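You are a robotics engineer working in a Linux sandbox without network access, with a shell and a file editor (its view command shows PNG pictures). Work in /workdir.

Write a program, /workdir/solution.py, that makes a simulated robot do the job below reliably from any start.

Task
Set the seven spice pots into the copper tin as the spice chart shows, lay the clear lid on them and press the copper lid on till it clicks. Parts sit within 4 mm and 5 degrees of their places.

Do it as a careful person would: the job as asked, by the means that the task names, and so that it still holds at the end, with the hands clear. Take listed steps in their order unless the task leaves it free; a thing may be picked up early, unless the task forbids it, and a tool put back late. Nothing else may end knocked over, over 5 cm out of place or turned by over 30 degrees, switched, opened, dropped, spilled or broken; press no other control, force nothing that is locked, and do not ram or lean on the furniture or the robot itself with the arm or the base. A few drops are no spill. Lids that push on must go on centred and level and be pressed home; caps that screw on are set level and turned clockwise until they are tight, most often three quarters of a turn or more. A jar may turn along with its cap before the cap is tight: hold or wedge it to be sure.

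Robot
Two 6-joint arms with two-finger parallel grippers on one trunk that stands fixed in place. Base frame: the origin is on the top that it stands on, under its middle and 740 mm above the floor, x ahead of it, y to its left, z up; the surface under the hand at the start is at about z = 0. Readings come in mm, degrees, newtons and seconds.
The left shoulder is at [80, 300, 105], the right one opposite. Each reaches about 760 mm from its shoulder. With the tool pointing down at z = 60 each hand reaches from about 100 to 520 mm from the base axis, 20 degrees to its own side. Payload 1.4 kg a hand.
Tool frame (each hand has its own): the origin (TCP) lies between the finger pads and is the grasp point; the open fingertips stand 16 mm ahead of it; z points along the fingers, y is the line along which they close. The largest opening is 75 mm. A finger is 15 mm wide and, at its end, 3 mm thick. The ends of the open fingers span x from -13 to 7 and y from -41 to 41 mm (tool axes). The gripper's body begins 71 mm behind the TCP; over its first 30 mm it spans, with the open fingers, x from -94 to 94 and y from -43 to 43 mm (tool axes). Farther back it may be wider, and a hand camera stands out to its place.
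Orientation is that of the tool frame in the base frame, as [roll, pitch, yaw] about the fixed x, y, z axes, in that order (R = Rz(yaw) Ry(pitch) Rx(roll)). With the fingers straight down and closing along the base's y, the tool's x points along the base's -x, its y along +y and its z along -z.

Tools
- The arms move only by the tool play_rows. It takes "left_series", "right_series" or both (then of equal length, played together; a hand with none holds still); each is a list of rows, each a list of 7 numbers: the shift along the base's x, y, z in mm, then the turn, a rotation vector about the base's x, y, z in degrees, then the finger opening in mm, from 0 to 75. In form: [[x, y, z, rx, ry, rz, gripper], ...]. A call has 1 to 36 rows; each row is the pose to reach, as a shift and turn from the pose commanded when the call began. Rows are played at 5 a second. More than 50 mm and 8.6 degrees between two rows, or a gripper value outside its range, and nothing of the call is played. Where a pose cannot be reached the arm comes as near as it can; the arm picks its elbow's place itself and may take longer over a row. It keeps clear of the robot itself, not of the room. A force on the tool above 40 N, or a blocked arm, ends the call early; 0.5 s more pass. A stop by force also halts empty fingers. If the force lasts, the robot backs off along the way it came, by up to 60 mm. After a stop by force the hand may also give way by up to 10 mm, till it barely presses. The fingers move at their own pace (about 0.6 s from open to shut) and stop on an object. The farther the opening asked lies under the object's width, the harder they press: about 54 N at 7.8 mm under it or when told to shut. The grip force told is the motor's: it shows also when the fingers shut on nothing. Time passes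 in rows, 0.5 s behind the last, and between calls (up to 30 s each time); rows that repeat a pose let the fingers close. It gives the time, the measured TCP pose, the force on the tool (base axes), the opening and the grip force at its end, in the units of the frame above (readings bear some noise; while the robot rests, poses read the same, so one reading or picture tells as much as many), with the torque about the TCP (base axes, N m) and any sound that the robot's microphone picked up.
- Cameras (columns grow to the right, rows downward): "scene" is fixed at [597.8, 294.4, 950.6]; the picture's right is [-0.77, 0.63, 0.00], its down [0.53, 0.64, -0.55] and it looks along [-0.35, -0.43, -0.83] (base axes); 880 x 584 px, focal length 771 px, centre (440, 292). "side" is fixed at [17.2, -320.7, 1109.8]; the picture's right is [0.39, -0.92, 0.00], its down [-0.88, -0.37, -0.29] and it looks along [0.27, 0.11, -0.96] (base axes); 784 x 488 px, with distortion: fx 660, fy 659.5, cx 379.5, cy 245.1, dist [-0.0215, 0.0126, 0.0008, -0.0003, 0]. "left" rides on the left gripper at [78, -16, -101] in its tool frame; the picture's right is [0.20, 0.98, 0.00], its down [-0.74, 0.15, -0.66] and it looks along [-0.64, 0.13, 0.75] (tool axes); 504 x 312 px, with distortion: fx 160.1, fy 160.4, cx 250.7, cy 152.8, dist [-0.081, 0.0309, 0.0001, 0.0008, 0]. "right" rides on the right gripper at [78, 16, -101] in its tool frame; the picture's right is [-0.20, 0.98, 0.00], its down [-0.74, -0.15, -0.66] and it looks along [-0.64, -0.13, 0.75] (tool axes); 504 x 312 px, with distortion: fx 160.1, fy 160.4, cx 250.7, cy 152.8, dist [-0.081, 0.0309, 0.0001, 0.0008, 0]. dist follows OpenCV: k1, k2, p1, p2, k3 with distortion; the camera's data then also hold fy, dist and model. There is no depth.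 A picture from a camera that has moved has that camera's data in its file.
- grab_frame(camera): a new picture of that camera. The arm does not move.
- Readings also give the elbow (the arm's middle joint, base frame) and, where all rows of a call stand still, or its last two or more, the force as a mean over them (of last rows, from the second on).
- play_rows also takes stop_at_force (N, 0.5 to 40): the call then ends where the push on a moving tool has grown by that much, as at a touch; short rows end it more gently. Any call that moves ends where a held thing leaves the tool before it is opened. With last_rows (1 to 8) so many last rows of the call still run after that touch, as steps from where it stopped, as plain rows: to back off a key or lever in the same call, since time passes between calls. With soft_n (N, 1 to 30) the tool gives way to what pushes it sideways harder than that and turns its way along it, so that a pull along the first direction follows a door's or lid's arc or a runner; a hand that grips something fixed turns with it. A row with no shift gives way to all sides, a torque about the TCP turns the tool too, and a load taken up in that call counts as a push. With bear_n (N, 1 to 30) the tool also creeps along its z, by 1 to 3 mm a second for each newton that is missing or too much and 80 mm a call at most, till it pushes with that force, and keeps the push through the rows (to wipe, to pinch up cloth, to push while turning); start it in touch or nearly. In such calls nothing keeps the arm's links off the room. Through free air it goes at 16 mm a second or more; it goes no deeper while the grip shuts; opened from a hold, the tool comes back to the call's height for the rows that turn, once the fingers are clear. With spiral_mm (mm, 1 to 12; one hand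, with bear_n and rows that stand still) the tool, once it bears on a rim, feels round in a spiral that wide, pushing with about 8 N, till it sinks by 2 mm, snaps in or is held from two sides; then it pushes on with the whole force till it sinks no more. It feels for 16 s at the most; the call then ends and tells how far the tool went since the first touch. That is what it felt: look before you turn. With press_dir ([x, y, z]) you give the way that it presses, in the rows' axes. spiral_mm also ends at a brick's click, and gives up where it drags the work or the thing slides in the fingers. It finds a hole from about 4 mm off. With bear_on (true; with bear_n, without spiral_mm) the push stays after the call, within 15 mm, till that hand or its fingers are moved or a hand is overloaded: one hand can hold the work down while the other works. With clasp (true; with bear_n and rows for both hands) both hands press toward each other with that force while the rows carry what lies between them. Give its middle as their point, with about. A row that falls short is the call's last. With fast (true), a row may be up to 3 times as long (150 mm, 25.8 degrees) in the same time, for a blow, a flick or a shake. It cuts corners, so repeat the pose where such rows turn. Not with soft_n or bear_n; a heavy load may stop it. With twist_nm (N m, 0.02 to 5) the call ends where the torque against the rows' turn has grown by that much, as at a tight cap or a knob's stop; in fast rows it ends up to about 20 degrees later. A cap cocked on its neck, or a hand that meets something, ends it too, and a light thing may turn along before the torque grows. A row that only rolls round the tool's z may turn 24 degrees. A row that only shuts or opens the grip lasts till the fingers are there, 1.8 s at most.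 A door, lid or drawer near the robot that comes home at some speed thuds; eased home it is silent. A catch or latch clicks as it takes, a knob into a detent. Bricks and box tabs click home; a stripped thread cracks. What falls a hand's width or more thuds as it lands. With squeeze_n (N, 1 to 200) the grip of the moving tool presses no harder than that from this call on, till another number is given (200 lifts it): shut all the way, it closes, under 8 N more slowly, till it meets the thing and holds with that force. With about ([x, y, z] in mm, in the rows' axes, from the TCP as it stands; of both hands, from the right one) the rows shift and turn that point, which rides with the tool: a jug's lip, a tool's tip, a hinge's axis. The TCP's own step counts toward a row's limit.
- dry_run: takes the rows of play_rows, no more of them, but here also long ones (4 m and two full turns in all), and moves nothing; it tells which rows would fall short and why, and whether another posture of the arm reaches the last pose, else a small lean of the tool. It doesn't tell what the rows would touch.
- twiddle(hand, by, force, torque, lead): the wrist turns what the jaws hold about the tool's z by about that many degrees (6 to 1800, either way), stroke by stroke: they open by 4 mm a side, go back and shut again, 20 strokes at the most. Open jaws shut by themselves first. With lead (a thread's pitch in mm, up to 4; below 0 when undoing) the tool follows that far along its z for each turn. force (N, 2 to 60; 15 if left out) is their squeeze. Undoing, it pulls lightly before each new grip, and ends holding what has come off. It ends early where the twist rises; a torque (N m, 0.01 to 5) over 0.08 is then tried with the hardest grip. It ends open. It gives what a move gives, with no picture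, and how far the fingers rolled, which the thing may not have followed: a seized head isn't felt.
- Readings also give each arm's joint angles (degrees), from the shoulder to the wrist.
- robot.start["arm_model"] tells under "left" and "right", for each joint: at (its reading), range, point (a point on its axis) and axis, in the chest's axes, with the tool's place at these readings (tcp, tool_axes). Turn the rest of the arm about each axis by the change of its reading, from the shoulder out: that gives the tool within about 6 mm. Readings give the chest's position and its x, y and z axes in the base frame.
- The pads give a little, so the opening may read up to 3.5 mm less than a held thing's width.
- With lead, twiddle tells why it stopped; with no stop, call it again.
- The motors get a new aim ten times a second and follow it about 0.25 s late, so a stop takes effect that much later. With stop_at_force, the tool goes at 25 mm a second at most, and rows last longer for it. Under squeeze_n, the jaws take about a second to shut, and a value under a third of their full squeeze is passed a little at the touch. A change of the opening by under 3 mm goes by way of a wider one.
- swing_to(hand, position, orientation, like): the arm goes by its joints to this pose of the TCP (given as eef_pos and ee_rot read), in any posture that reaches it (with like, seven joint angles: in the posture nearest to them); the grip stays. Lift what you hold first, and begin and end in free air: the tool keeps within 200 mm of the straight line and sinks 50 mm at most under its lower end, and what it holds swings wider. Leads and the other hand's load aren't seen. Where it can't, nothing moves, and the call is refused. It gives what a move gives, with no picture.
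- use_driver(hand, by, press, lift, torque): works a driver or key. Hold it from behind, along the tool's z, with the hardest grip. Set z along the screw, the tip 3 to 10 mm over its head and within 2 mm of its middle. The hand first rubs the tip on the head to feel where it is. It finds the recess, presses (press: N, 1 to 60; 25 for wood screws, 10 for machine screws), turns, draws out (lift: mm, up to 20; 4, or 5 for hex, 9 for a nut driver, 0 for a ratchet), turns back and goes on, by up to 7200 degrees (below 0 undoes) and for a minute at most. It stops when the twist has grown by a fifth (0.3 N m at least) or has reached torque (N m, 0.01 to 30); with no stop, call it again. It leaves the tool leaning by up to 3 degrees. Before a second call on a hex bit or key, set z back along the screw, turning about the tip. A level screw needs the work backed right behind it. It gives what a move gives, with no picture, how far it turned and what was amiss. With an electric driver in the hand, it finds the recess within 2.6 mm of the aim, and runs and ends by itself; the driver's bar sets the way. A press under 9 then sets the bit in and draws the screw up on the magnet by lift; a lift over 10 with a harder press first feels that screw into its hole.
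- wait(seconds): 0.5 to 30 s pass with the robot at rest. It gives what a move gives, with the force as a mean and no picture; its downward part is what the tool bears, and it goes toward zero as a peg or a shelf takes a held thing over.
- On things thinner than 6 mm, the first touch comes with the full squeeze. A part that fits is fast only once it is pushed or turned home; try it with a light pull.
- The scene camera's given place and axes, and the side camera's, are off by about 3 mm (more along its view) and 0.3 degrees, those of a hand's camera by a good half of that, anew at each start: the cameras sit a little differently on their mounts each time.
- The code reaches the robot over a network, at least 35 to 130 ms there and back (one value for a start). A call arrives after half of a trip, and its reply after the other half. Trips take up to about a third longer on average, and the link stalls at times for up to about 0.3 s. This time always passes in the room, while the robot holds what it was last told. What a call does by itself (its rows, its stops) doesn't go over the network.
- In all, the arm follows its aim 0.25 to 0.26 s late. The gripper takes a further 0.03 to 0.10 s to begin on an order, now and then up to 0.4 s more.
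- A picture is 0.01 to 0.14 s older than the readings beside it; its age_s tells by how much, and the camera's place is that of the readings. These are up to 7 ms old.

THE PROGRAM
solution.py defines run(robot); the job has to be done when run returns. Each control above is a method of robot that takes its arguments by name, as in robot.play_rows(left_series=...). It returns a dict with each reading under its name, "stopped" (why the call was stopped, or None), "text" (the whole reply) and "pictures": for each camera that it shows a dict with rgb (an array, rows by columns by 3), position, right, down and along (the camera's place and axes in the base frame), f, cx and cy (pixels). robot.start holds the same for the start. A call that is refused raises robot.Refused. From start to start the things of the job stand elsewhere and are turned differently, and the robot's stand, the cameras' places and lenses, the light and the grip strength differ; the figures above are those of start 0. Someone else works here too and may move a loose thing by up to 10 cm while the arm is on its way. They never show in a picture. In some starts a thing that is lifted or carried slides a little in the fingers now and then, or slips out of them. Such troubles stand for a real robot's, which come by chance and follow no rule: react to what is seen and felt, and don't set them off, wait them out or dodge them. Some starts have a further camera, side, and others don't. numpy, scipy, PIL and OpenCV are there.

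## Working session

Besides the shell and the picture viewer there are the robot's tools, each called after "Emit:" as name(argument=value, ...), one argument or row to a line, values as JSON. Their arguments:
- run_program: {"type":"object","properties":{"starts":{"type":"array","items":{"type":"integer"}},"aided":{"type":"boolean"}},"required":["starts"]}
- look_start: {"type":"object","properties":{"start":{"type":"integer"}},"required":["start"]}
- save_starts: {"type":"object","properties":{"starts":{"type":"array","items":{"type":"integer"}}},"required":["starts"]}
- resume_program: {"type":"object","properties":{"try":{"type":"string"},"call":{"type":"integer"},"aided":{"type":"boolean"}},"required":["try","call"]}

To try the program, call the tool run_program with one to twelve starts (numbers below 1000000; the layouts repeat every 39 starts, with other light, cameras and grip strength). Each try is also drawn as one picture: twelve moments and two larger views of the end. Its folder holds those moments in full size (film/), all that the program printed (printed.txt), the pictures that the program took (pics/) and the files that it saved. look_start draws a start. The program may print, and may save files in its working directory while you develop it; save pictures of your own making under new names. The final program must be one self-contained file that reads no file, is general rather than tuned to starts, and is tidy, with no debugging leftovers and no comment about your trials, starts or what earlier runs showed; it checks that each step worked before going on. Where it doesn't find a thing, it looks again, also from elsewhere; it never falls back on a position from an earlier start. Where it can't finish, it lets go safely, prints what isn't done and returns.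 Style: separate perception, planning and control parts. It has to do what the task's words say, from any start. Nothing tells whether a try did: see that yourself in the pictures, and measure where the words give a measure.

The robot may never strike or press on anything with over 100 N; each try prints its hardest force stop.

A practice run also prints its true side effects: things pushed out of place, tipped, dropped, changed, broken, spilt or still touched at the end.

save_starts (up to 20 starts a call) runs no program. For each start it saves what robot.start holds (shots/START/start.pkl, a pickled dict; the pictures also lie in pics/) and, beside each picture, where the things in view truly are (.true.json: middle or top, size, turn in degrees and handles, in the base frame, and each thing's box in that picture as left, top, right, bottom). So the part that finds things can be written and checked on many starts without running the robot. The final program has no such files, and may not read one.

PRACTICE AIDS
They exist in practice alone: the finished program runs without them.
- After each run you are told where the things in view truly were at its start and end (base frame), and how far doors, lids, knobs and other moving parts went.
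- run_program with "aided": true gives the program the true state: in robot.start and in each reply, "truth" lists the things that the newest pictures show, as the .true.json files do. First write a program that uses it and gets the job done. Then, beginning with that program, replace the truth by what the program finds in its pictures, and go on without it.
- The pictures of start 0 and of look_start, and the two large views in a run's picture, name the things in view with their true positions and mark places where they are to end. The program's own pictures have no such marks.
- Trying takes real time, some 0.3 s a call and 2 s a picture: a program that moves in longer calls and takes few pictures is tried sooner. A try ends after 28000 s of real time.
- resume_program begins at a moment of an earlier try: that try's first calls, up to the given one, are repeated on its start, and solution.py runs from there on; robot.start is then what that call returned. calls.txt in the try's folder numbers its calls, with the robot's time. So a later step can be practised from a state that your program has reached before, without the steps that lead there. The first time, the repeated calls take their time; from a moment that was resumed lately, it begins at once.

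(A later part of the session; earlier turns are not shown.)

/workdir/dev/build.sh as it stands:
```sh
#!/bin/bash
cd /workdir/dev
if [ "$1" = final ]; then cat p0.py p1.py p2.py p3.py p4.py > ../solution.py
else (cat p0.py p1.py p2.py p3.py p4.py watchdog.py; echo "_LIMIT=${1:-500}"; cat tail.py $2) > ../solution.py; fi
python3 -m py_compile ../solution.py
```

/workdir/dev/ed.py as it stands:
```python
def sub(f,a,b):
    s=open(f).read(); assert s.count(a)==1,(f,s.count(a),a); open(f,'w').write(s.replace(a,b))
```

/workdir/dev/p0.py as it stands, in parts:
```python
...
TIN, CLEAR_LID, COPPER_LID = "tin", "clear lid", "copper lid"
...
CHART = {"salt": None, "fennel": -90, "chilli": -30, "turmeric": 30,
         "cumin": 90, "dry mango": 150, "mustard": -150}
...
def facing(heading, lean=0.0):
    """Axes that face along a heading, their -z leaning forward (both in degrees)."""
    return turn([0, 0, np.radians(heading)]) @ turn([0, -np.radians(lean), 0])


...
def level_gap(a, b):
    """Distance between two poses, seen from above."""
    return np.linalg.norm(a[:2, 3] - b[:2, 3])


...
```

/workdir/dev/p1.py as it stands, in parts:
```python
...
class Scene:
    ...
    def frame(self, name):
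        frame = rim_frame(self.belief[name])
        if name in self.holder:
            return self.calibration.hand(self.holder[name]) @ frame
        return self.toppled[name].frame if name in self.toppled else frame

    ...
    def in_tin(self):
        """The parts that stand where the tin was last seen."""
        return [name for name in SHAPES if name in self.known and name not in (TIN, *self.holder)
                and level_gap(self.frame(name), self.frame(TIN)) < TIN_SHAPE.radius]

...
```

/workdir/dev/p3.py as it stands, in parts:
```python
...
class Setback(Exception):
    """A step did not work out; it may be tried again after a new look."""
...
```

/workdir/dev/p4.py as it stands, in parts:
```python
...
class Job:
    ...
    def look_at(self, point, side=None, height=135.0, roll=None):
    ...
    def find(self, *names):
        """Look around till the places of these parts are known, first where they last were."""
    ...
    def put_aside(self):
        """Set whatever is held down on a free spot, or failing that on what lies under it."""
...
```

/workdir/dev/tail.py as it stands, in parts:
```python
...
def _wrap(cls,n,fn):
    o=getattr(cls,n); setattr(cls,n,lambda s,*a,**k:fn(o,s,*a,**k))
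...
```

View /workdir/runs/038_start150/film.png

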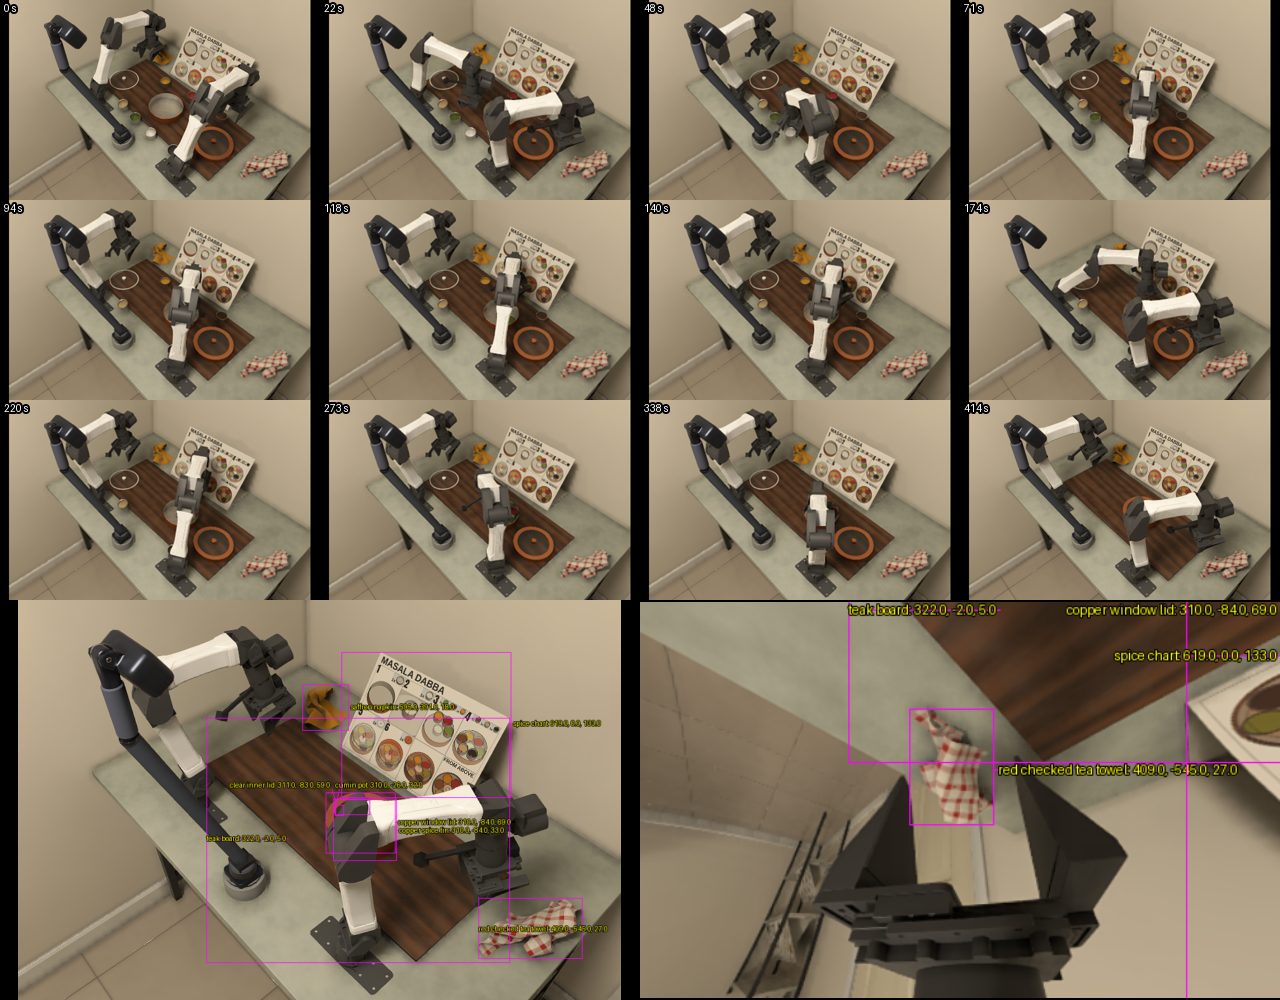

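```bash
cd /workdir/dev && cat p4.py
```

```text
# ======================================================================================
# The steps of the job
# ======================================================================================


class Job:
    ATTEMPTS = 14
    PUSHES = 4  # for each time that a pot is set down
    GUARD_FORCE = 16.0
    TOLERANCE = 3.8  # of a pot's place, seen from above
    MARGINAL = 3.0  # a pot farther off than this is set down once more, where that is easy
    # The tin itself centres the lids, and the click vouches for the copper one: mm, mm, degrees.
    LID_LIMITS = {CLEAR_LID: (5.0, 3.0, 1.8), COPPER_LID: (8.0, 5.0, 3.5)}
    PUSH_RANGE = (2.4, 15.0)  # a pot that stands this far from its place is pushed there

    # Where the hands look for the parts: (x, y toward the arm's own side).
    LOOKOUTS = ((300, 130), (170, 60), (400, 60), (330, 380))
    MORE_LOOKOUTS = ((170, 450), (300, 0), (420, 200), (200, 230), (420, 480), (290, 580),
                     (130, 140), (220, -100), (420, -100))

    def __init__(self, robot):
        self.robot = robot
        kinematics = {side: Kinematics(robot.start, side) for side in SIDES}
        self.scene = Scene(robot, Readings(robot.start), kinematics)
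        self.planner = Planner(self.scene, kinematics)
        self.arms = {side: Arm(robot, side, self.scene, self.planner) for side in SIDES}
        self.parked = set()
        self.hold = None  # on the part that was picked up last
        self.pushes = dict.fromkeys(SHAPES, 0)
        self.set_again = set()
        self.to_do = [*CHART, CLEAR_LID, COPPER_LID]

    def carry_out(self):
        self.survey()
        for name in CHART:
            self.put_in_place(name)
            self.to_do.remove(name)
        self.look_at(self.scene.frame(TIN)[:3, 3], height=110)
        self.check_pots()
        for name in (CLEAR_LID, COPPER_LID):
            self.scene.covered = set(self.scene.in_tin()) - set(self.to_do)
            self.put_in_place(name)
            self.to_do.remove(name)

    # ---- taking turns

    def use(self, side):
        """Clear the other arm out of the way and give this one."""
        for other in SIDES:
            if other != side:
                self.park(other)
        self.parked.discard(side)
        return self.arms[side]

    def park(self, side):
        if side not in self.parked:
            self.go_empty(self.arms[side], self.planner.parking(side))
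            self.parked.add(side)

    @staticmethod
    def go_empty(arm, target, opening=WIDE_OPEN):
        if arm.hand()[2, 3] < TRAVEL_HEIGHT - 8:
            arm.move(above(arm.hand(), TRAVEL_HEIGHT))
        arm.opening = opening
        arm.travel(target)

    # ---- finding things

    def sees(self, name, side):
        return name in self.scene.look(side) or name in self.scene.look(side)

    def look_at(self, point, side=None, height=135.0, roll=None):
        views = {s: self.planner.viewpoint(s, point, height, roll)
                 for s in ([side] if side else SIDES)}
        side = min(views, key=lambda s: views[s][1] + (s in self.parked))
        hand, cost = views[side]
        if cost < 4:
            self.go_empty(self.use(side), hand)
            self.scene.look(side)

    def survey(self):
        """Find all parts, and see them from near by, which also calibrates both arms."""
        scene = self.scene
        for camera in scene.fixed_cameras:
            scene.study(camera, self.robot.start["pictures"][camera])
        for side, sign in SIDES.items():
            for x, y in self.LOOKOUTS:
                self.look_at((x, min(y * sign, self.planner.left_bound() - 150)), side)
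        for name in SHAPES:
            if name in scene.known - scene.confirmed:
                self.look_at(scene.frame(name)[:3, 3])
        self.find(*SHAPES)

    def find(self, *names):
        """Look around till the places of these parts are known, first where they last were."""
        scene = self.scene

        def wanted():
            return [name for name in names if name not in scene.known]

        sides = sorted(SIDES, key=lambda side: side in self.parked)
        stations = [((x, y * SIDES[side]), side, height)
                    for points, height in ((self.LOOKOUTS, 125), (self.MORE_LOOKOUTS, 110))
                    for side in sides for x, y in points]
        everywhere = [station[0] for station in stations]
        for may_lie, more_spots in ((scene.handled, []), (CHART, []), (CHART, everywhere)):
            for name in names:
                for spot in scene.last_seen[name] + more_spots:
                    if name in wanted():
                        self.inspect(name, spot, name in may_lie)
            for count, station in enumerate(stations):
                for camera in scene.fixed_cameras:
                    if wanted() and count % 3 == 0:
                        scene.look(camera)
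                if not wanted():
                    return
                self.look_at(*station)
        if wanted():
            raise Impasse("not found: " + ", ".join(wanted()))

    def inspect(self, name, spot, may_lie):
        """Look for a part near a spot; for a pot from several sides, and also for a toppled one."""
        scene = self.scene

        def focus():
            return scene.frame(name)[:3, 3] if name in scene.known else np.array(spot)

        self.look_at(spot, height=125)
        for least_score in (0.3, 0.42) if name in CHART else ():
            for roll in (-1.75, 0.0, 1.75):
                self.look_at(focus(), roll=roll)
                if name in scene.confirmed and tilt_degrees(scene.frame(name)) < 25:
                    return
            if not (may_lie and scene.find_body(name, focus(), least_score)):
                return

    # ---- checking

    def is_in_place(self, name, tolerance=TOLERANCE):
        if not self.scene.known >= {name, TIN}:
            return False
        if name == COPPER_LID and not any(self.clicked(arm) for arm in self.arms.values()):
            return False
        error = self.planner.way_home(name)
        aside, height, tilt = self.LID_LIMITS.get(name, (tolerance, 3.0, 4.0))
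        return (np.linalg.norm(error[:2]) < aside and abs(error[2]) < height
                and tilt_degrees(self.scene.frame(name)) < tilt)

    def needs_push(self, name):
        neat, near = (self.is_in_place(name, limit) for limit in self.PUSH_RANGE)
        return name in CHART and near and not neat and self.pushes[name] < self.PUSHES

    def gets_second_go(self, name):
        if name in self.set_again or self.is_in_place(name, self.MARGINAL):
            return False
        self.set_again.add(name)
        pick = self.planner.pick(name)
        return pick is not None and pick.cost < 12 and not pick.regrip

    @staticmethod
    def clicked(arm):
        return "snap" in arm.heard or "click" in arm.heard

    def check_pots(self):
        """Go over the pots set so far, as the hand or a later pot may have shifted them."""
        placed = [name for name in CHART if name not in self.to_do]
        for _ in range(3):
            for name in reversed(placed):
                self.put_in_place(name)
            if all(map(self.is_in_place, placed)):
                return
        raise Impasse("the pots do not stay in their places")

    # ---- moving one part

    def put_in_place(self, name):
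        for _ in range(self.ATTEMPTS):
            self.find(name, TIN)
            if name in CHART and name in self.to_do and name not in self.scene.in_tin():
                self.check_pots()
            push = self.needs_push(name) and self.planner.push(name)
            try:
                if push:
                    self.push_home(name, push)
                elif self.is_in_place(name) and not self.gets_second_go(name):
                    return
                elif self.pick_up(name).regrip:
                    self.put_aside()
                else:
                    self.set_down(name)
            except Setback as setback:
                print(f"{name}: {setback}")
                self.put_aside()
        if not self.is_in_place(name):
            raise Impasse(f"the {name} does not come to sit in its place")

    def push_home(self, name, push):
        """Slide a pot to its place with the shut fingertips, watching it go."""
        scene, arm = self.scene, self.use(push.side)
        self.pushes[name] += 1

        def by_pot(hand, height=0.0):
            return pose(scene.frame(name)[:3, 3]) @ raised(hand, height)

        def step_down(height, lower):
            scene.look(arm.side)
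            if (not scene.known >= {name, TIN} or level_gap(arm.hand(), by_pot(push.start)) > 15
                    or self.planner.way_home(name) @ push.direction < 1.2):
                return False
            arm.align(by_pot(push.start, height), FINGERTIP, 0.8)
            return arm.move(by_pot(push.start, lower), 5, stop_at_force=self.GUARD_FORCE)

        self.go_empty(arm, by_pot(push.start, 45), opening=0)
        if step_down(45, 16) and step_down(16, 0):
            for _ in range(6):
                left = self.planner.way_home(name) @ push.direction
                goal = pose(left * push.direction) @ by_pot(push.touch)
                nearer = nudged(arm.hand(), 0.75 * twist_between(arm.hand(), goal))
                if left < 0.9 or not arm.move(nearer, 2, stop_at_force=self.GUARD_FORCE):
                    break
                scene.touch(name)
                scene.look(arm.side)
        arm.move(above(arm.hand(), TRAVEL_HEIGHT), 8)
        arm.set_opening(WIDE_OPEN)
        scene.look(arm.side)

    def approach(self, name):
        """Bring a hand over a part and see that it still stands there. Gives how to pick it."""
        scene = self.scene
        for _ in range(self.ATTEMPTS):
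            self.find(name, TIN)
            expected = scene.frame(name)
            pick = self.planner.pick(name)
            if pick is None:
                self.look_at(expected[:3, 3])
                continue
            arm = self.use(pick.side)
            self.go_empty(arm, expected @ pick.hover, pick.opening)
            if not self.sees(name, pick.side):
                scene.forget(name)
            elif self.planner.still_fits(name, pick, expected):
                if arm.can_reach(scene.frame(name) @ pick.grasp):
                    return pick
                self.planner.rule_out(pick.side, scene.frame(name) @ pick.grasp)
        raise Impasse(f"found no way to get a hand to the {name}")

    def pick_up(self, name):
        scene, pick = self.scene, self.approach(name)
        arm, way_up = self.arms[pick.side], twist_between(pick.grasp, pick.hover)
        poised = nudged(pick.grasp, way_up * 22 / max(way_up[2], 22))
        if not arm.move(scene.frame(name) @ poised):
            self.planner.rule_out(pick.side, scene.frame(name) @ pick.grasp)
            raise Setback("something is in the hand's way")
        if not self.sees(name, pick.side) or level_gap(arm.hand(), scene.frame(name) @ poised) > 10:
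            raise Setback("it is no longer under the hand")
        arm.align(scene.frame(name) @ poised, FINGERTIP, 2.0)
        grasp, hover = scene.frame(name) @ pick.grasp, scene.frame(name) @ pick.hover
        if (not arm.move(grasp, 5, stop_at_force=self.GUARD_FORCE)
                or arm.align(grasp, FINGERTIP, 1.0) > 4):
            self.planner.rule_out(pick.side, grasp)
            arm.move(hover)
            raise Setback("the fingers did not get down to it")
        arm.set_opening(0)
        if not -5.5 < arm.width() - pick.hold.width < 0.6:
            arm.set_opening(pick.opening)
            arm.move(hover)
            scene.forget(name)
            raise Setback("the fingers did not shut on it, or not on it alone")
        scene.attach(name, pick.side)
        self.hold, self.pushes[name] = pick.hold, 0
        lifted = nudged(arm.hand(), twist_between(grasp, hover))
        arm.move(raised(arm.hand(), 12), 6)
        arm.move(lifted, 10)
        self.watch_load(name)
        return pick

    def watch_load(self, name):
        """See that a part is still held, and how. Gives the names of the parts seen."""
        arm = self.arms[self.scene.holder[name]]
        if arm.width() < self.hold.width - 8:
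            self.scene.forget(name)
            arm.move(above(raised(arm.hand(), 5), TRAVEL_HEIGHT))
            arm.set_opening(WIDE_OPEN)
            raise Setback("it slipped out of the fingers")
        return self.scene.look(arm.side)

    def set_down(self, name, spot=None):
        """Set a held part on a spot, or else in its place in the tin, and let go."""
        scene, shape = self.scene, SHAPES[name]
        arm = self.arms[scene.holder[name]]

        def target():
            return self.planner.aim(name) if spot is None else spot

        def hand_at(height):
            return raised(target() @ stance @ scene.grip(name), height)

        for _ in range(6):
            expected = target()
            stance, cost = self.planner.stance(name, self.hold, expected, in_tin=spot is None)
            if np.isinf(cost):
                raise Setback("this grip does not reach its place")
            arm.travel(hand_at(carry_lift(shape, expected)), name)
            if TIN not in self.watch_load(name) and spot is None:
                self.find_tin_again(name)
            if level_gap(expected, target()) > 8:
                continue
            if not arm.can_reach(hand_at(0)):
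                self.planner.rule_out(arm.side, hand_at(0))
                continue
            if self.lower(name, hand_at, in_tin=spot is None):
                if name != COPPER_LID or spot is not None:
                    arm.move(hand_at(0 if name in CHART else -1), 3, stop_at_force=self.GUARD_FORCE)
                    return self.let_go(name)
                if self.press_home(arm, hand_at):
                    return self.let_go(name)
            arm.move(raised(arm.hand(), carry_lift(shape, scene.frame(name))), 8)
            self.watch_load(name)
        raise Setback("it does not go into its place")

    def lower(self, name, hand_at, in_tin):
        """Bring a held part down in stages, with a look and a correction at each."""
        arm = self.arms[self.scene.holder[name]]
        stages = {CLEAR_LID: (12, 3), COPPER_LID: (15,)}.get(name, (48, 39, 20, 4))
        for height in stages if in_tin else (5,):
            unhindered = arm.move(hand_at(height), 5, stop_at_force=self.GUARD_FORCE)
            self.watch_load(name)
            on_course = level_gap(arm.hand(), hand_at(height)) < 8
            if not (unhindered and on_course and (TIN in self.scene.known or not in_tin)):
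                return False
            foot = np.linalg.inv(self.scene.grip(name)) @ [0, 0, -SHAPES[name].height, 1]
            arm.align(hand_at(height), foot[:3], 1.0)
        return True

    def press_home(self, arm, hand_at):
        """Seat the copper lid over the tin's rim and press. Gives whether it clicked."""
        arm.heard = ""
        arm.move(hand_at(-1), 2, stop_at_force=8)
        on_rim = arm.hand()[2, 3] > hand_at(4.5)[2, 3]
        arm.bear_down(28, **({"spiral_mm": 4} if on_rim else {}))
        if not self.clicked(arm) and arm.hand()[2, 3] < hand_at(1)[2, 3]:
            arm.move(raised(arm.hand(), -6), 1, stop_at_force=10)
        arm.bear_down(2)
        return self.clicked(arm)

    def find_tin_again(self, name):
        """The tin did not show under a held part: unless that hides it, look for it."""
        scene = self.scene
        self.watch_load(name)
        for camera in (scene.holder[name], *scene.fixed_cameras):
            if TIN not in scene.known:
                scene.look(camera)
        if TIN not in scene.known:
            raise Setback("the tin is not where it was")

    def let_go(self, name):
        arm = self.arms[self.scene.holder[name]]
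        self.scene.detach(name)
        arm.set_opening(self.hold.width + (8 if self.hold is RIM_HOLD else 15))
        arm.move(raised(arm.hand(), 22), 5)
        arm.opening = WIDE_OPEN
        arm.move(above(raised(arm.hand(), 20), TRAVEL_HEIGHT))
        self.sees(name, arm.side)

    def put_aside(self):
        """Set whatever is held down on a free spot, or failing that on what lies under it."""
        scene = self.scene
        for name, side in list(scene.holder.items()):
            for spot in self.planner.stopovers(name, self.hold)[:3]:
                try:
                    if name in scene.holder:
                        self.set_down(name, spot)
                except Setback as setback:
                    print(f"{name}: {setback}")
            if name in scene.holder:
                arm = self.arms[side]
                depth = scene.frame(name)[2, 3] - SHAPES[name].height
                arm.move(raised(arm.hand(), -depth), 4, stop_at_force=8)
                self.let_go(name)

    def withdraw(self):
        self.put_aside()
        for side in SIDES:
            self.park(side)


def run(robot):
    job = Job(robot)
    try:
        job.carry_out()
    except (Impasse, robot.Refused) as trouble:
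        print(f"Stopped, {trouble}. Not done: {', '.join(job.to_do)}.")
    finally:
        job.withdraw()
```

```bash
cd /workdir/dev && grep -n "def aim" -A28 p2.py; grep -n "def way_home" -A8 p2.py; grep -n "def stopovers" -A32 p2.py; grep -n "def in_tin" -A8 p1.py; grep -n "def push" -A42 p2.py; cat tail.py | head -80; grep -i -c "snap" ../runs/038_start*/calls.txt; tail -12 ../runs/038_start150/calls.txt | cut -c1-250
```

```text
397:    def aim(self, name):
398-        """A part's place in the tin; for a pot, shifted a little toward the middle of its gap."""
399-        place = place_of(name, self.scene.frame(TIN))
400-        if name not in CHART:
401-            return place
402-        shifts = np.vstack([spokes(12)[:, :2] * radius for radius in (0.0, 0.5, 1.0, 1.5)])
403-        cost = 0.5 * (shifts ** 2).sum(1)
404-        for other in {TIN, *self.scene.in_tin()} - {name}:
405-            apart = np.linalg.norm(place[:2, 3] + shifts - self.scene.frame(other)[:2, 3], axis=1)
406-            gap = TIN_SHAPE.hole - apart if other == TIN else apart - POT_SHAPE.radius
407-            cost += np.clip(2.5 + POT_SHAPE.radius - gap, 0, 6) ** 2
408-        place[:2, 3] += shifts[cost.argmin()]
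409-        return place
410-
411-    def drop_risk(self, name, points):
412-        """How likely a pot would be to tip over if it fell at these points (x, y)."""
413-        risk = 0.2 * (np.abs(points[..., 0] - np.mean(BOARD_EDGE_BAND)) < 25)
414-        for shape, frame in self.scene.parts(but=[name]):
415-            apart = np.linalg.norm(points - frame[:2, 3], axis=-1)
416-            over = apart < shape.radius + POT_SHAPE.radius
417-            if shape is TIN_SHAPE:
418-                over &= apart > shape.hole - POT_SHAPE.radius
419-            risk = np.maximum(risk, over * (0.3 if shape is CLEAR_SHAPE else 1.0))
420-        return risk
421-
422-    def route(self, side, start, end, load=None):
423-        """A path between two raised poses by way of the best of many corners.
424-
425-        It keeps a carried pot off the other parts as far as it can, and turns the hand where
393:    def way_home(self, name):
394-        """The shift that would bring a part to its place."""
395-        return place_of(name, self.scene.frame(TIN))[:3, 3] - self.scene.frame(name)[:3, 3]
396-
397-    def aim(self, name):
398-        """A part's place in the tin; for a pot, shifted a little toward the middle of its gap."""
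399-        place = place_of(name, self.scene.frame(TIN))
400-        if name not in CHART:
401-            return place
349:    def stopovers(self, name, hold):
350-        """Spots on which a held part can be set down, those best for picking it up again first."""
351-        here, target, last = self.scene.frame(name), self.aim(name), usual_hold(name)
352-        put = self.placing_costs(name, last, target, in_tin=True)
353-        spots = self.free_spots(name, here, target)[:14]
354-        costs = [self.stance(name, hold, spot, in_tin=False)[1] + level_gap(spot, here) / 200
355-                 + min((self.picking_costs(name, last, spot) + put).min(), 30) for spot in spots]
356-        return [spots[i] for i in np.argsort(costs) if np.isfinite(costs[i])]
357-
358-    def stance(self, name, hold, target, in_tin):
359-        """How a held part is best let go at a target, and the cost of that with the way there."""
360-        shape, side = SHAPES[name], self.scene.holder[name]
361-        arm, start = self.arms[side], self.scene.calibration.hand(side)
362-        stances, extra = (hold.home if in_tin else hold.aside).all_round()
363-        grasps = stances @ self.scene.grip(name)
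364-        open_end_away = 1 + stances[..., :2, 2] @ unit(target[:2, 3] - arm.base)
365-        cost = (self.placing_cost(name, hold, side, target, grasps) + extra
366-                + np.where(stances[..., 2, 2] < 0.5, open_end_away ** 2, 0))
367-        usable = np.isfinite(cost)
368-        if not usable.any():
369-            return pose(), np.inf
370-        ends = raised(target @ grasps[usable], carry_lift(shape, target))
371-        ways = np.array([turning_poses(np.linspace(start[:3, 3], end[:3, 3], 7),
372-                                       np.linspace(0, 1, 7), start, end, arm.base) for end in ends])
373-        roll = arm.inverse(ends)[0][:, 5] - self.scene.readings.angles(side)[5]
374-        cost = cost[usable] + 0.15 * np.abs(roll)
375-        cost += np.minimum(self.posture_cost(side, ways), 10).mean(1)
376-        return stances[usable][cost.argmin()], cost.min()
377-
378-    def viewpoint(self, side, point, height, roll=None):
379-        """A hand pose from which its camera looks at a point, and its cost: steeply, or at a
380-        slant and with the wrist at about the given roll."""
381-        ahead = np.array([pose([shift, 0, 0], facing(0, lean))
609:    def in_tin(self):
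610-        """The parts that stand where the tin was last seen."""
611-        return [name for name in SHAPES if name in self.known and name not in (TIN, *self.holder)
612-                and level_gap(self.frame(name), self.frame(TIN)) < TIN_SHAPE.radius]
613-
614-    # ---- what the robot does to it
615-
616-    def forget(self, name):
617-        if name in self.known:
314:    def push(self, name):
315-        """How to push a pot that stands beside its place home, or None."""
316-        centre, error = self.scene.frame(name)[:3, 3], self.way_home(name) * [1, 1, 0]
317-        points = hand_points(0)
318-        turned = np.vstack([HEADINGS @ pose(rotation=facing(0, lean)) for lean in (5, 20)])
319-        turned = raised(turned, -PUSH_DEPTH - turned[:, 2, :3] @ FINGERTIP)
320-        tips = transform(turned, points)
321-        best, least = None, np.inf
322-        for direction in (facing(angle) @ unit(error) for angle in range(-36, 37, 9)):
323-            weights = np.exp(np.where(tips[..., 2] < 1, 2 * tips @ direction, -np.inf))
324-            foremost = (weights[..., None] * tips).sum(1) / weights.sum(1)[:, None]
325-            touches = turned.copy()
326-            touches[:, :2, 3] = -(POT_SHAPE.radius * direction + foremost)[:, :2]
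327-            starts = pose(-2.5 * direction) @ touches
328-            hands = pose(centre) @ starts
329-            fit = (8 * shortfall(self.clearance(hands, points, but=[name]), 4, 1.5)
330-                   + np.cross(error, direction)[2] ** 2)
331-            for side in SIDES:
332-                cost = fit + self.descent_cost(name, side, pose(centre), starts)
333-                if cost.min() < least:
334-                    index, least = cost.argmin(), cost.min()
335-                    best = Push(side, direction, starts[index], touches[index])
336-        return best
337-
338-    def free_spots(self, name, source, target):
339-        """Free places on the board, those nearest to the way first."""
340-        shape, parts = SHAPES[name], self.scene.parts(but=[name])
341-        (near, far), (right, left) = SPARE_AREA
342-        spots = [pose([x, y, BOARD_TOP + shape.height])
343-                 for x in np.linspace(near + shape.radius, far - shape.radius, 5)
344-                 for y in np.linspace(right + shape.radius, left - shape.radius, 11)]
345-        free = [spot for spot in spots if all(
346-            level_gap(spot, frame) > shape.radius + other.radius + 18 for other, frame in parts)]
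347-        return sorted(free, key=lambda spot: level_gap(spot, source) + level_gap(spot, target))
348-
349-    def stopovers(self, name, hold):
350-        """Spots on which a held part can be set down, those best for picking it up again first."""
351-        here, target, last = self.scene.frame(name), self.aim(name), usual_hold(name)
352-        put = self.placing_costs(name, last, target, in_tin=True)
353-        spots = self.free_spots(name, here, target)[:14]
354-        costs = [self.stance(name, hold, spot, in_tin=False)[1] + level_gap(spot, here) / 200
355-                 + min((self.picking_costs(name, last, spot) + put).min(), 30) for spot in spots]
356-        return [spots[i] for i in np.argsort(costs) if np.isfinite(costs[i])]


# ---------------- DEV ONLY
import pickle as _pk, time as _tm, traceback as _tb
np.set_printoptions(precision=1,suppress=True,linewidth=220)
_TN={TIN:'copper spice tin',CLEAR_LID:'clear inner lid',COPPER_LID:'copper window lid',**{n:n+' pot' for n in CHART}}
_F=None
def _log(*a): print(*a,file=_F,flush=True)
class _Rec:
    def __init__(s,r): s.r=r; s.start=r.start; s.Refused=r.Refused; s.log=[]; s.truth={}
    def __getattr__(s,k):
        def f(**kw):
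            o=getattr(s.r,k)(**kw); s.log.append((k,kw,o))
            s.truth.update({t['name']:t for t in o.get('truth',[])})
            if k=='play_rows':
                h='left' if 'left_series' in kw else 'right'; r=kw[h+'_series']
                ex=[l.split(';')[0][:110] for l in o['text'].split('\n') if not l.startswith(('left_','right_','chest','clock','stops so')) and 'allow a turn' not in l]
                _log(f'  {len(s.log)} t{o["clock"]} {h[0]} n{len(r)}',np.array(r[-1]),*[f'{a[:4]}{b}' for a,b in kw.items() if 'series' not in a and a!='press_dir'],o[h+'_eef_pos'],'F',o[h+'_ft_force'],'w',o[h+'_gripper_width'],ex or '')
            if k=='dry_run' and 'short' in o['text']: _log('DRY',len(s.log),o['text'][:150])
            return o
        return f
def _wrap(cls,n,fn):
    o=getattr(cls,n); setattr(cls,n,lambda s,*a,**k:fn(o,s,*a,**k))
def _body(s,n,b):
    T=s.robot.truth; x=f' BODY {n} {b._best[0,:3]} ax {b._best[0,3:]} tilt {tilt_degrees(b.frame):.0f} s {b.score:.2f} {[int(100*g.judge(b._best)[0][0]) for g in b._glimpses]}'
    if _TN[n] in T: x+=f' ERR {b._best[0,:3]-s.frame(TIN)[:3,3]+[0,0,23]-(np.array(T[_TN[n]]["centre"])-T[_TN[TIN]]["centre"])} ttilt {T[_TN[n]]["tilt"]}'
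    return x
def _bf(o,b,n,*a,**k):
    o(b,n,*a,**k); _log('SEARCH',_body(_J.scene,n,b))
_wrap(BodyFinder,'__init__',_bf)
def _study(o,s,cam,p):
    k0=set(s.known); r=o(s,cam,p); x=''
    for n in s.holder: x+=f' held {s.belief[n]*[1,1,1,57,57]} off {s.frame(n)[:3,3]-place_of(n,s.frame(TIN))[:3,3]} tilt {tilt_degrees(s.frame(n)):.1f}'
    T=s.robot.truth
    for n in set(s.toppled)-set(s.holder): x+=_body(s,n,s.toppled[n])
    for n in s.holder:
        if _TN[n] in T and _TN[TIN] in T:
            f=s.frame(n); sh=SHAPES[n]; c=f[:3,3]+f[:3,2]*(sh.knob-sh.height)/2-s.frame(TIN)[:3,3]+[0,0,23]
            x+=f' ERR {c-(np.array(T[_TN[n]]["centre"])-T[_TN[TIN]]["centre"])} ttilt {T[_TN[n]]["tilt"]}'
    _log(f'  {len(s.robot.log)} look {cam}',','.join(sorted(n[:3] for n in r)),*([f'LOST {k0-s.known}'] if k0-s.known else []),*[f'NEW {n} {s.belief[n]*[1,1,1,57,57]}' for n in s.known-k0],x); return r
def _plan(o,s,n):
    p=o(s,n)
    if p is None: _log('PLAN none',n); return p
    g=s.scene.frame(n)@p.grasp
    _log('PLAN',n,rim_state(s.scene.frame(n))*[1,1,1,57,57],p.side,p.hold.width,f'cost {p.cost:.1f} lean {np.degrees(np.arcsin(p.grasp[2,0])):.0f} open {p.opening:.0f} q',np.degrees(s.arms[p.side].inverse(g)[0]).round(),'via'*int(p.regrip)); return p
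def _offs(s): return ' '.join(f'{n[:3]}{s.frame(n)[:3,3]-place_of(n,s.frame(TIN))[:3,3]}' for n in s.in_tin())
def _letgo(o,j,n,*a,**k):
    r=o(j,n,*a,**k); _log('LETGO',n,_offs(j.scene),'tin',j.scene.belief[TIN][:3]); return r
def _terr(j,n):
    T=j.robot.truth
    return (np.array(T[_TN[n]]['centre'])-place_of(n,pose(T[_TN[TIN]]['centre']))[:3,3])[:2] if _TN[n] in T and _TN[TIN] in T else ''
def _push(o,j,n,p):
    a=f'PUSH {n} {p.side} dir {p.direction[:2]} est {-j.planner.way_home(n)[:2]} true {_terr(j,n)}'; o(j,n,p); _log(a,f'=> est {-j.planner.way_home(n)[:2]} true {_terr(j,n)}')
def _stance(o,s,n,hold,t,in_tin):
    r,c=o(s,n,hold,t,in_tin)
    if __import__('sys')._getframe(2).f_code.co_name=='set_down':
        h=(t@r@s.scene.grip(n))[None]; _log('STANCE',n,f'head {np.degrees(np.arctan2(r[1,0],r[0,0])):.0f} up {r[2,3]:.0f} tip {tilt_degrees(r):.0f} gaps',np.array([s.clearance(h,hand_points(hold.width+w),[n])[0] for w in (0,RELEASE_GAP)]),'tip',transform(s.scene.grip(n),FINGERTIP[None])[0],f'cost {c:.1f}')
    return r,c
def _init(o,j,r):
    o(j,r); global _J; _J=j
_wrap(Scene,'study',_study);_wrap(Planner,'pick',_plan);_wrap(Job,'push_home',_push);_wrap(Planner,'stance',_stance);_wrap(Job,'let_go',_letgo);_wrap(Job,'__init__',_init)
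_sb=Setback.__init__
Setback.__init__=lambda s,*a:(_log('SETBACK',*a),_sb(s,*a))[1]
_run=run
def run(robot):
    global _F
    _arm_watchdog(_LIMIT); _F=open('log.txt','w'); r=_Rec(robot); t=_tm.time()
    try: _run(r)
    except BaseException: print(_tb.format_exc()[-400:])
    _sg.alarm(0)
    _log('END',_offs(_J.scene))
    _log('mount',*[_J.scene.belief[s,'mount'][:3] for s in SIDES])
    print(f'real {_tm.time()-t:.0f} cpu {_tm.process_time():.0f}')
    if type(robot).__name__!='Replay':
        for k,kw,o in r.log:
            for p in o.get('pictures',{}).values(): p['rgb']=None
        _pk.dump((dict(robot.start),r.log),open('log.pkl','wb'))
../runs/038_start117/calls.txt:0
../runs/038_start120/calls.txt:0
../runs/038_start123/calls.txt:0
../runs/038_start126/calls.txt:0
../runs/038_start129/calls.txt:0
../runs/038_start132/calls.txt:0
../runs/038_start135/calls.txt:0
../runs/038_start138/calls.txt:0
../runs/038_start141/calls.txt:0
../runs/038_start144/calls.txt:0
../runs/038_start147/calls.txt:0
../runs/038_start150/calls.txt:0
312 397.2 s grab_frame
313 397.6 s dry_run
314 399.3 s play_rows
315 399.4 s grab_frame
316 402.3 s play_rows
317 404.1 s play_rows
318 406.0 s play_rows
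319 407.3 s play_rows
320 409.1 s play_rows
321 410.4 s play_rows
322 410.5 s grab_frame
323 413.7 s play_rows
```

```bash
cd /workdir/dev && python3 - <<'E'
from ed import sub
sub('p4.py','''        self.set_again = set()
''','''        self.set_again = set()
        self.moved_away = set()
''')
sub('p4.py','''        for _ in range(self.ATTEMPTS):
            self.find(name, TIN)
            expected = scene.frame(name)
            pick = self.planner.pick(name)
            if pick is None:
                self.look_at(expected[:3, 3])
''','''        for attempt in range(self.ATTEMPTS):
            self.find(name, TIN)
            expected = scene.frame(name)
            pick = self.planner.pick(name)
            if pick is None:
                if attempt >= 2 and name in CHART and self.make_room(name):
                    raise Setback("it was hemmed in, so a neighbour is set aside for now")
                self.look_at(expected[:3, 3])
''')
sub('p4.py','''    def pick_up(self, name):
''','''    def make_room(self, name):
        """Set aside the nearest pot that stands close to another. Gives whether there was one."""
        scene, inside = self.scene, self.scene.in_tin()
        apart = {other: level_gap(scene.frame(other), scene.frame(name))
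                 for other in scene.known.intersection(CHART) - self.moved_away - {name}
                 if (other in inside) == (name in inside)}
        for other in sorted(apart, key=apart.get):
            if apart[other] < self.CLOSE_BY and self.planner.pick(other):
                self.moved_away.add(other)
                self.pick_up(other)
                self.put_aside()
                return True
        return False

    def pick_up(self, name):
''')
sub('p4.py','''is pushed there
''','''is pushed there
    CLOSE_BY = 90.0  # between the middles of two pots, so that one may keep the hand off the other
''')
E
awk 'length>100' p?.py
cat > e11.py <<'E'

# fixture: the salt is set down off its place and overlooked till the ring is full
import random as _rd
_a=_rd.Random(int(_tm.time()*1e6)+__import__('os').getpid()).uniform(0,6.28); _OFF=5.0*np.array([np.cos(_a),np.sin(_a),0])
def _blind(): return 'mustard' in _J.to_do
def _aim(o,s,n):
    p=o(s,n)
    if _blind() and n=='salt': p[:3,3]+=_OFF
    elif _blind() and n in CHART:
        d=facing(CHART[n])[:,0]; p[:3,3]+=d*max(0,0.45*_OFF@d)
    return p
_wrap(Planner,'aim',_aim)
_wrap(Job,'is_in_place',lambda o,j,n,*a: o(j,n,9.0) if _blind() else o(j,n,*a))
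E
./build.sh 760 e11.py
```

```text
(no output)
```

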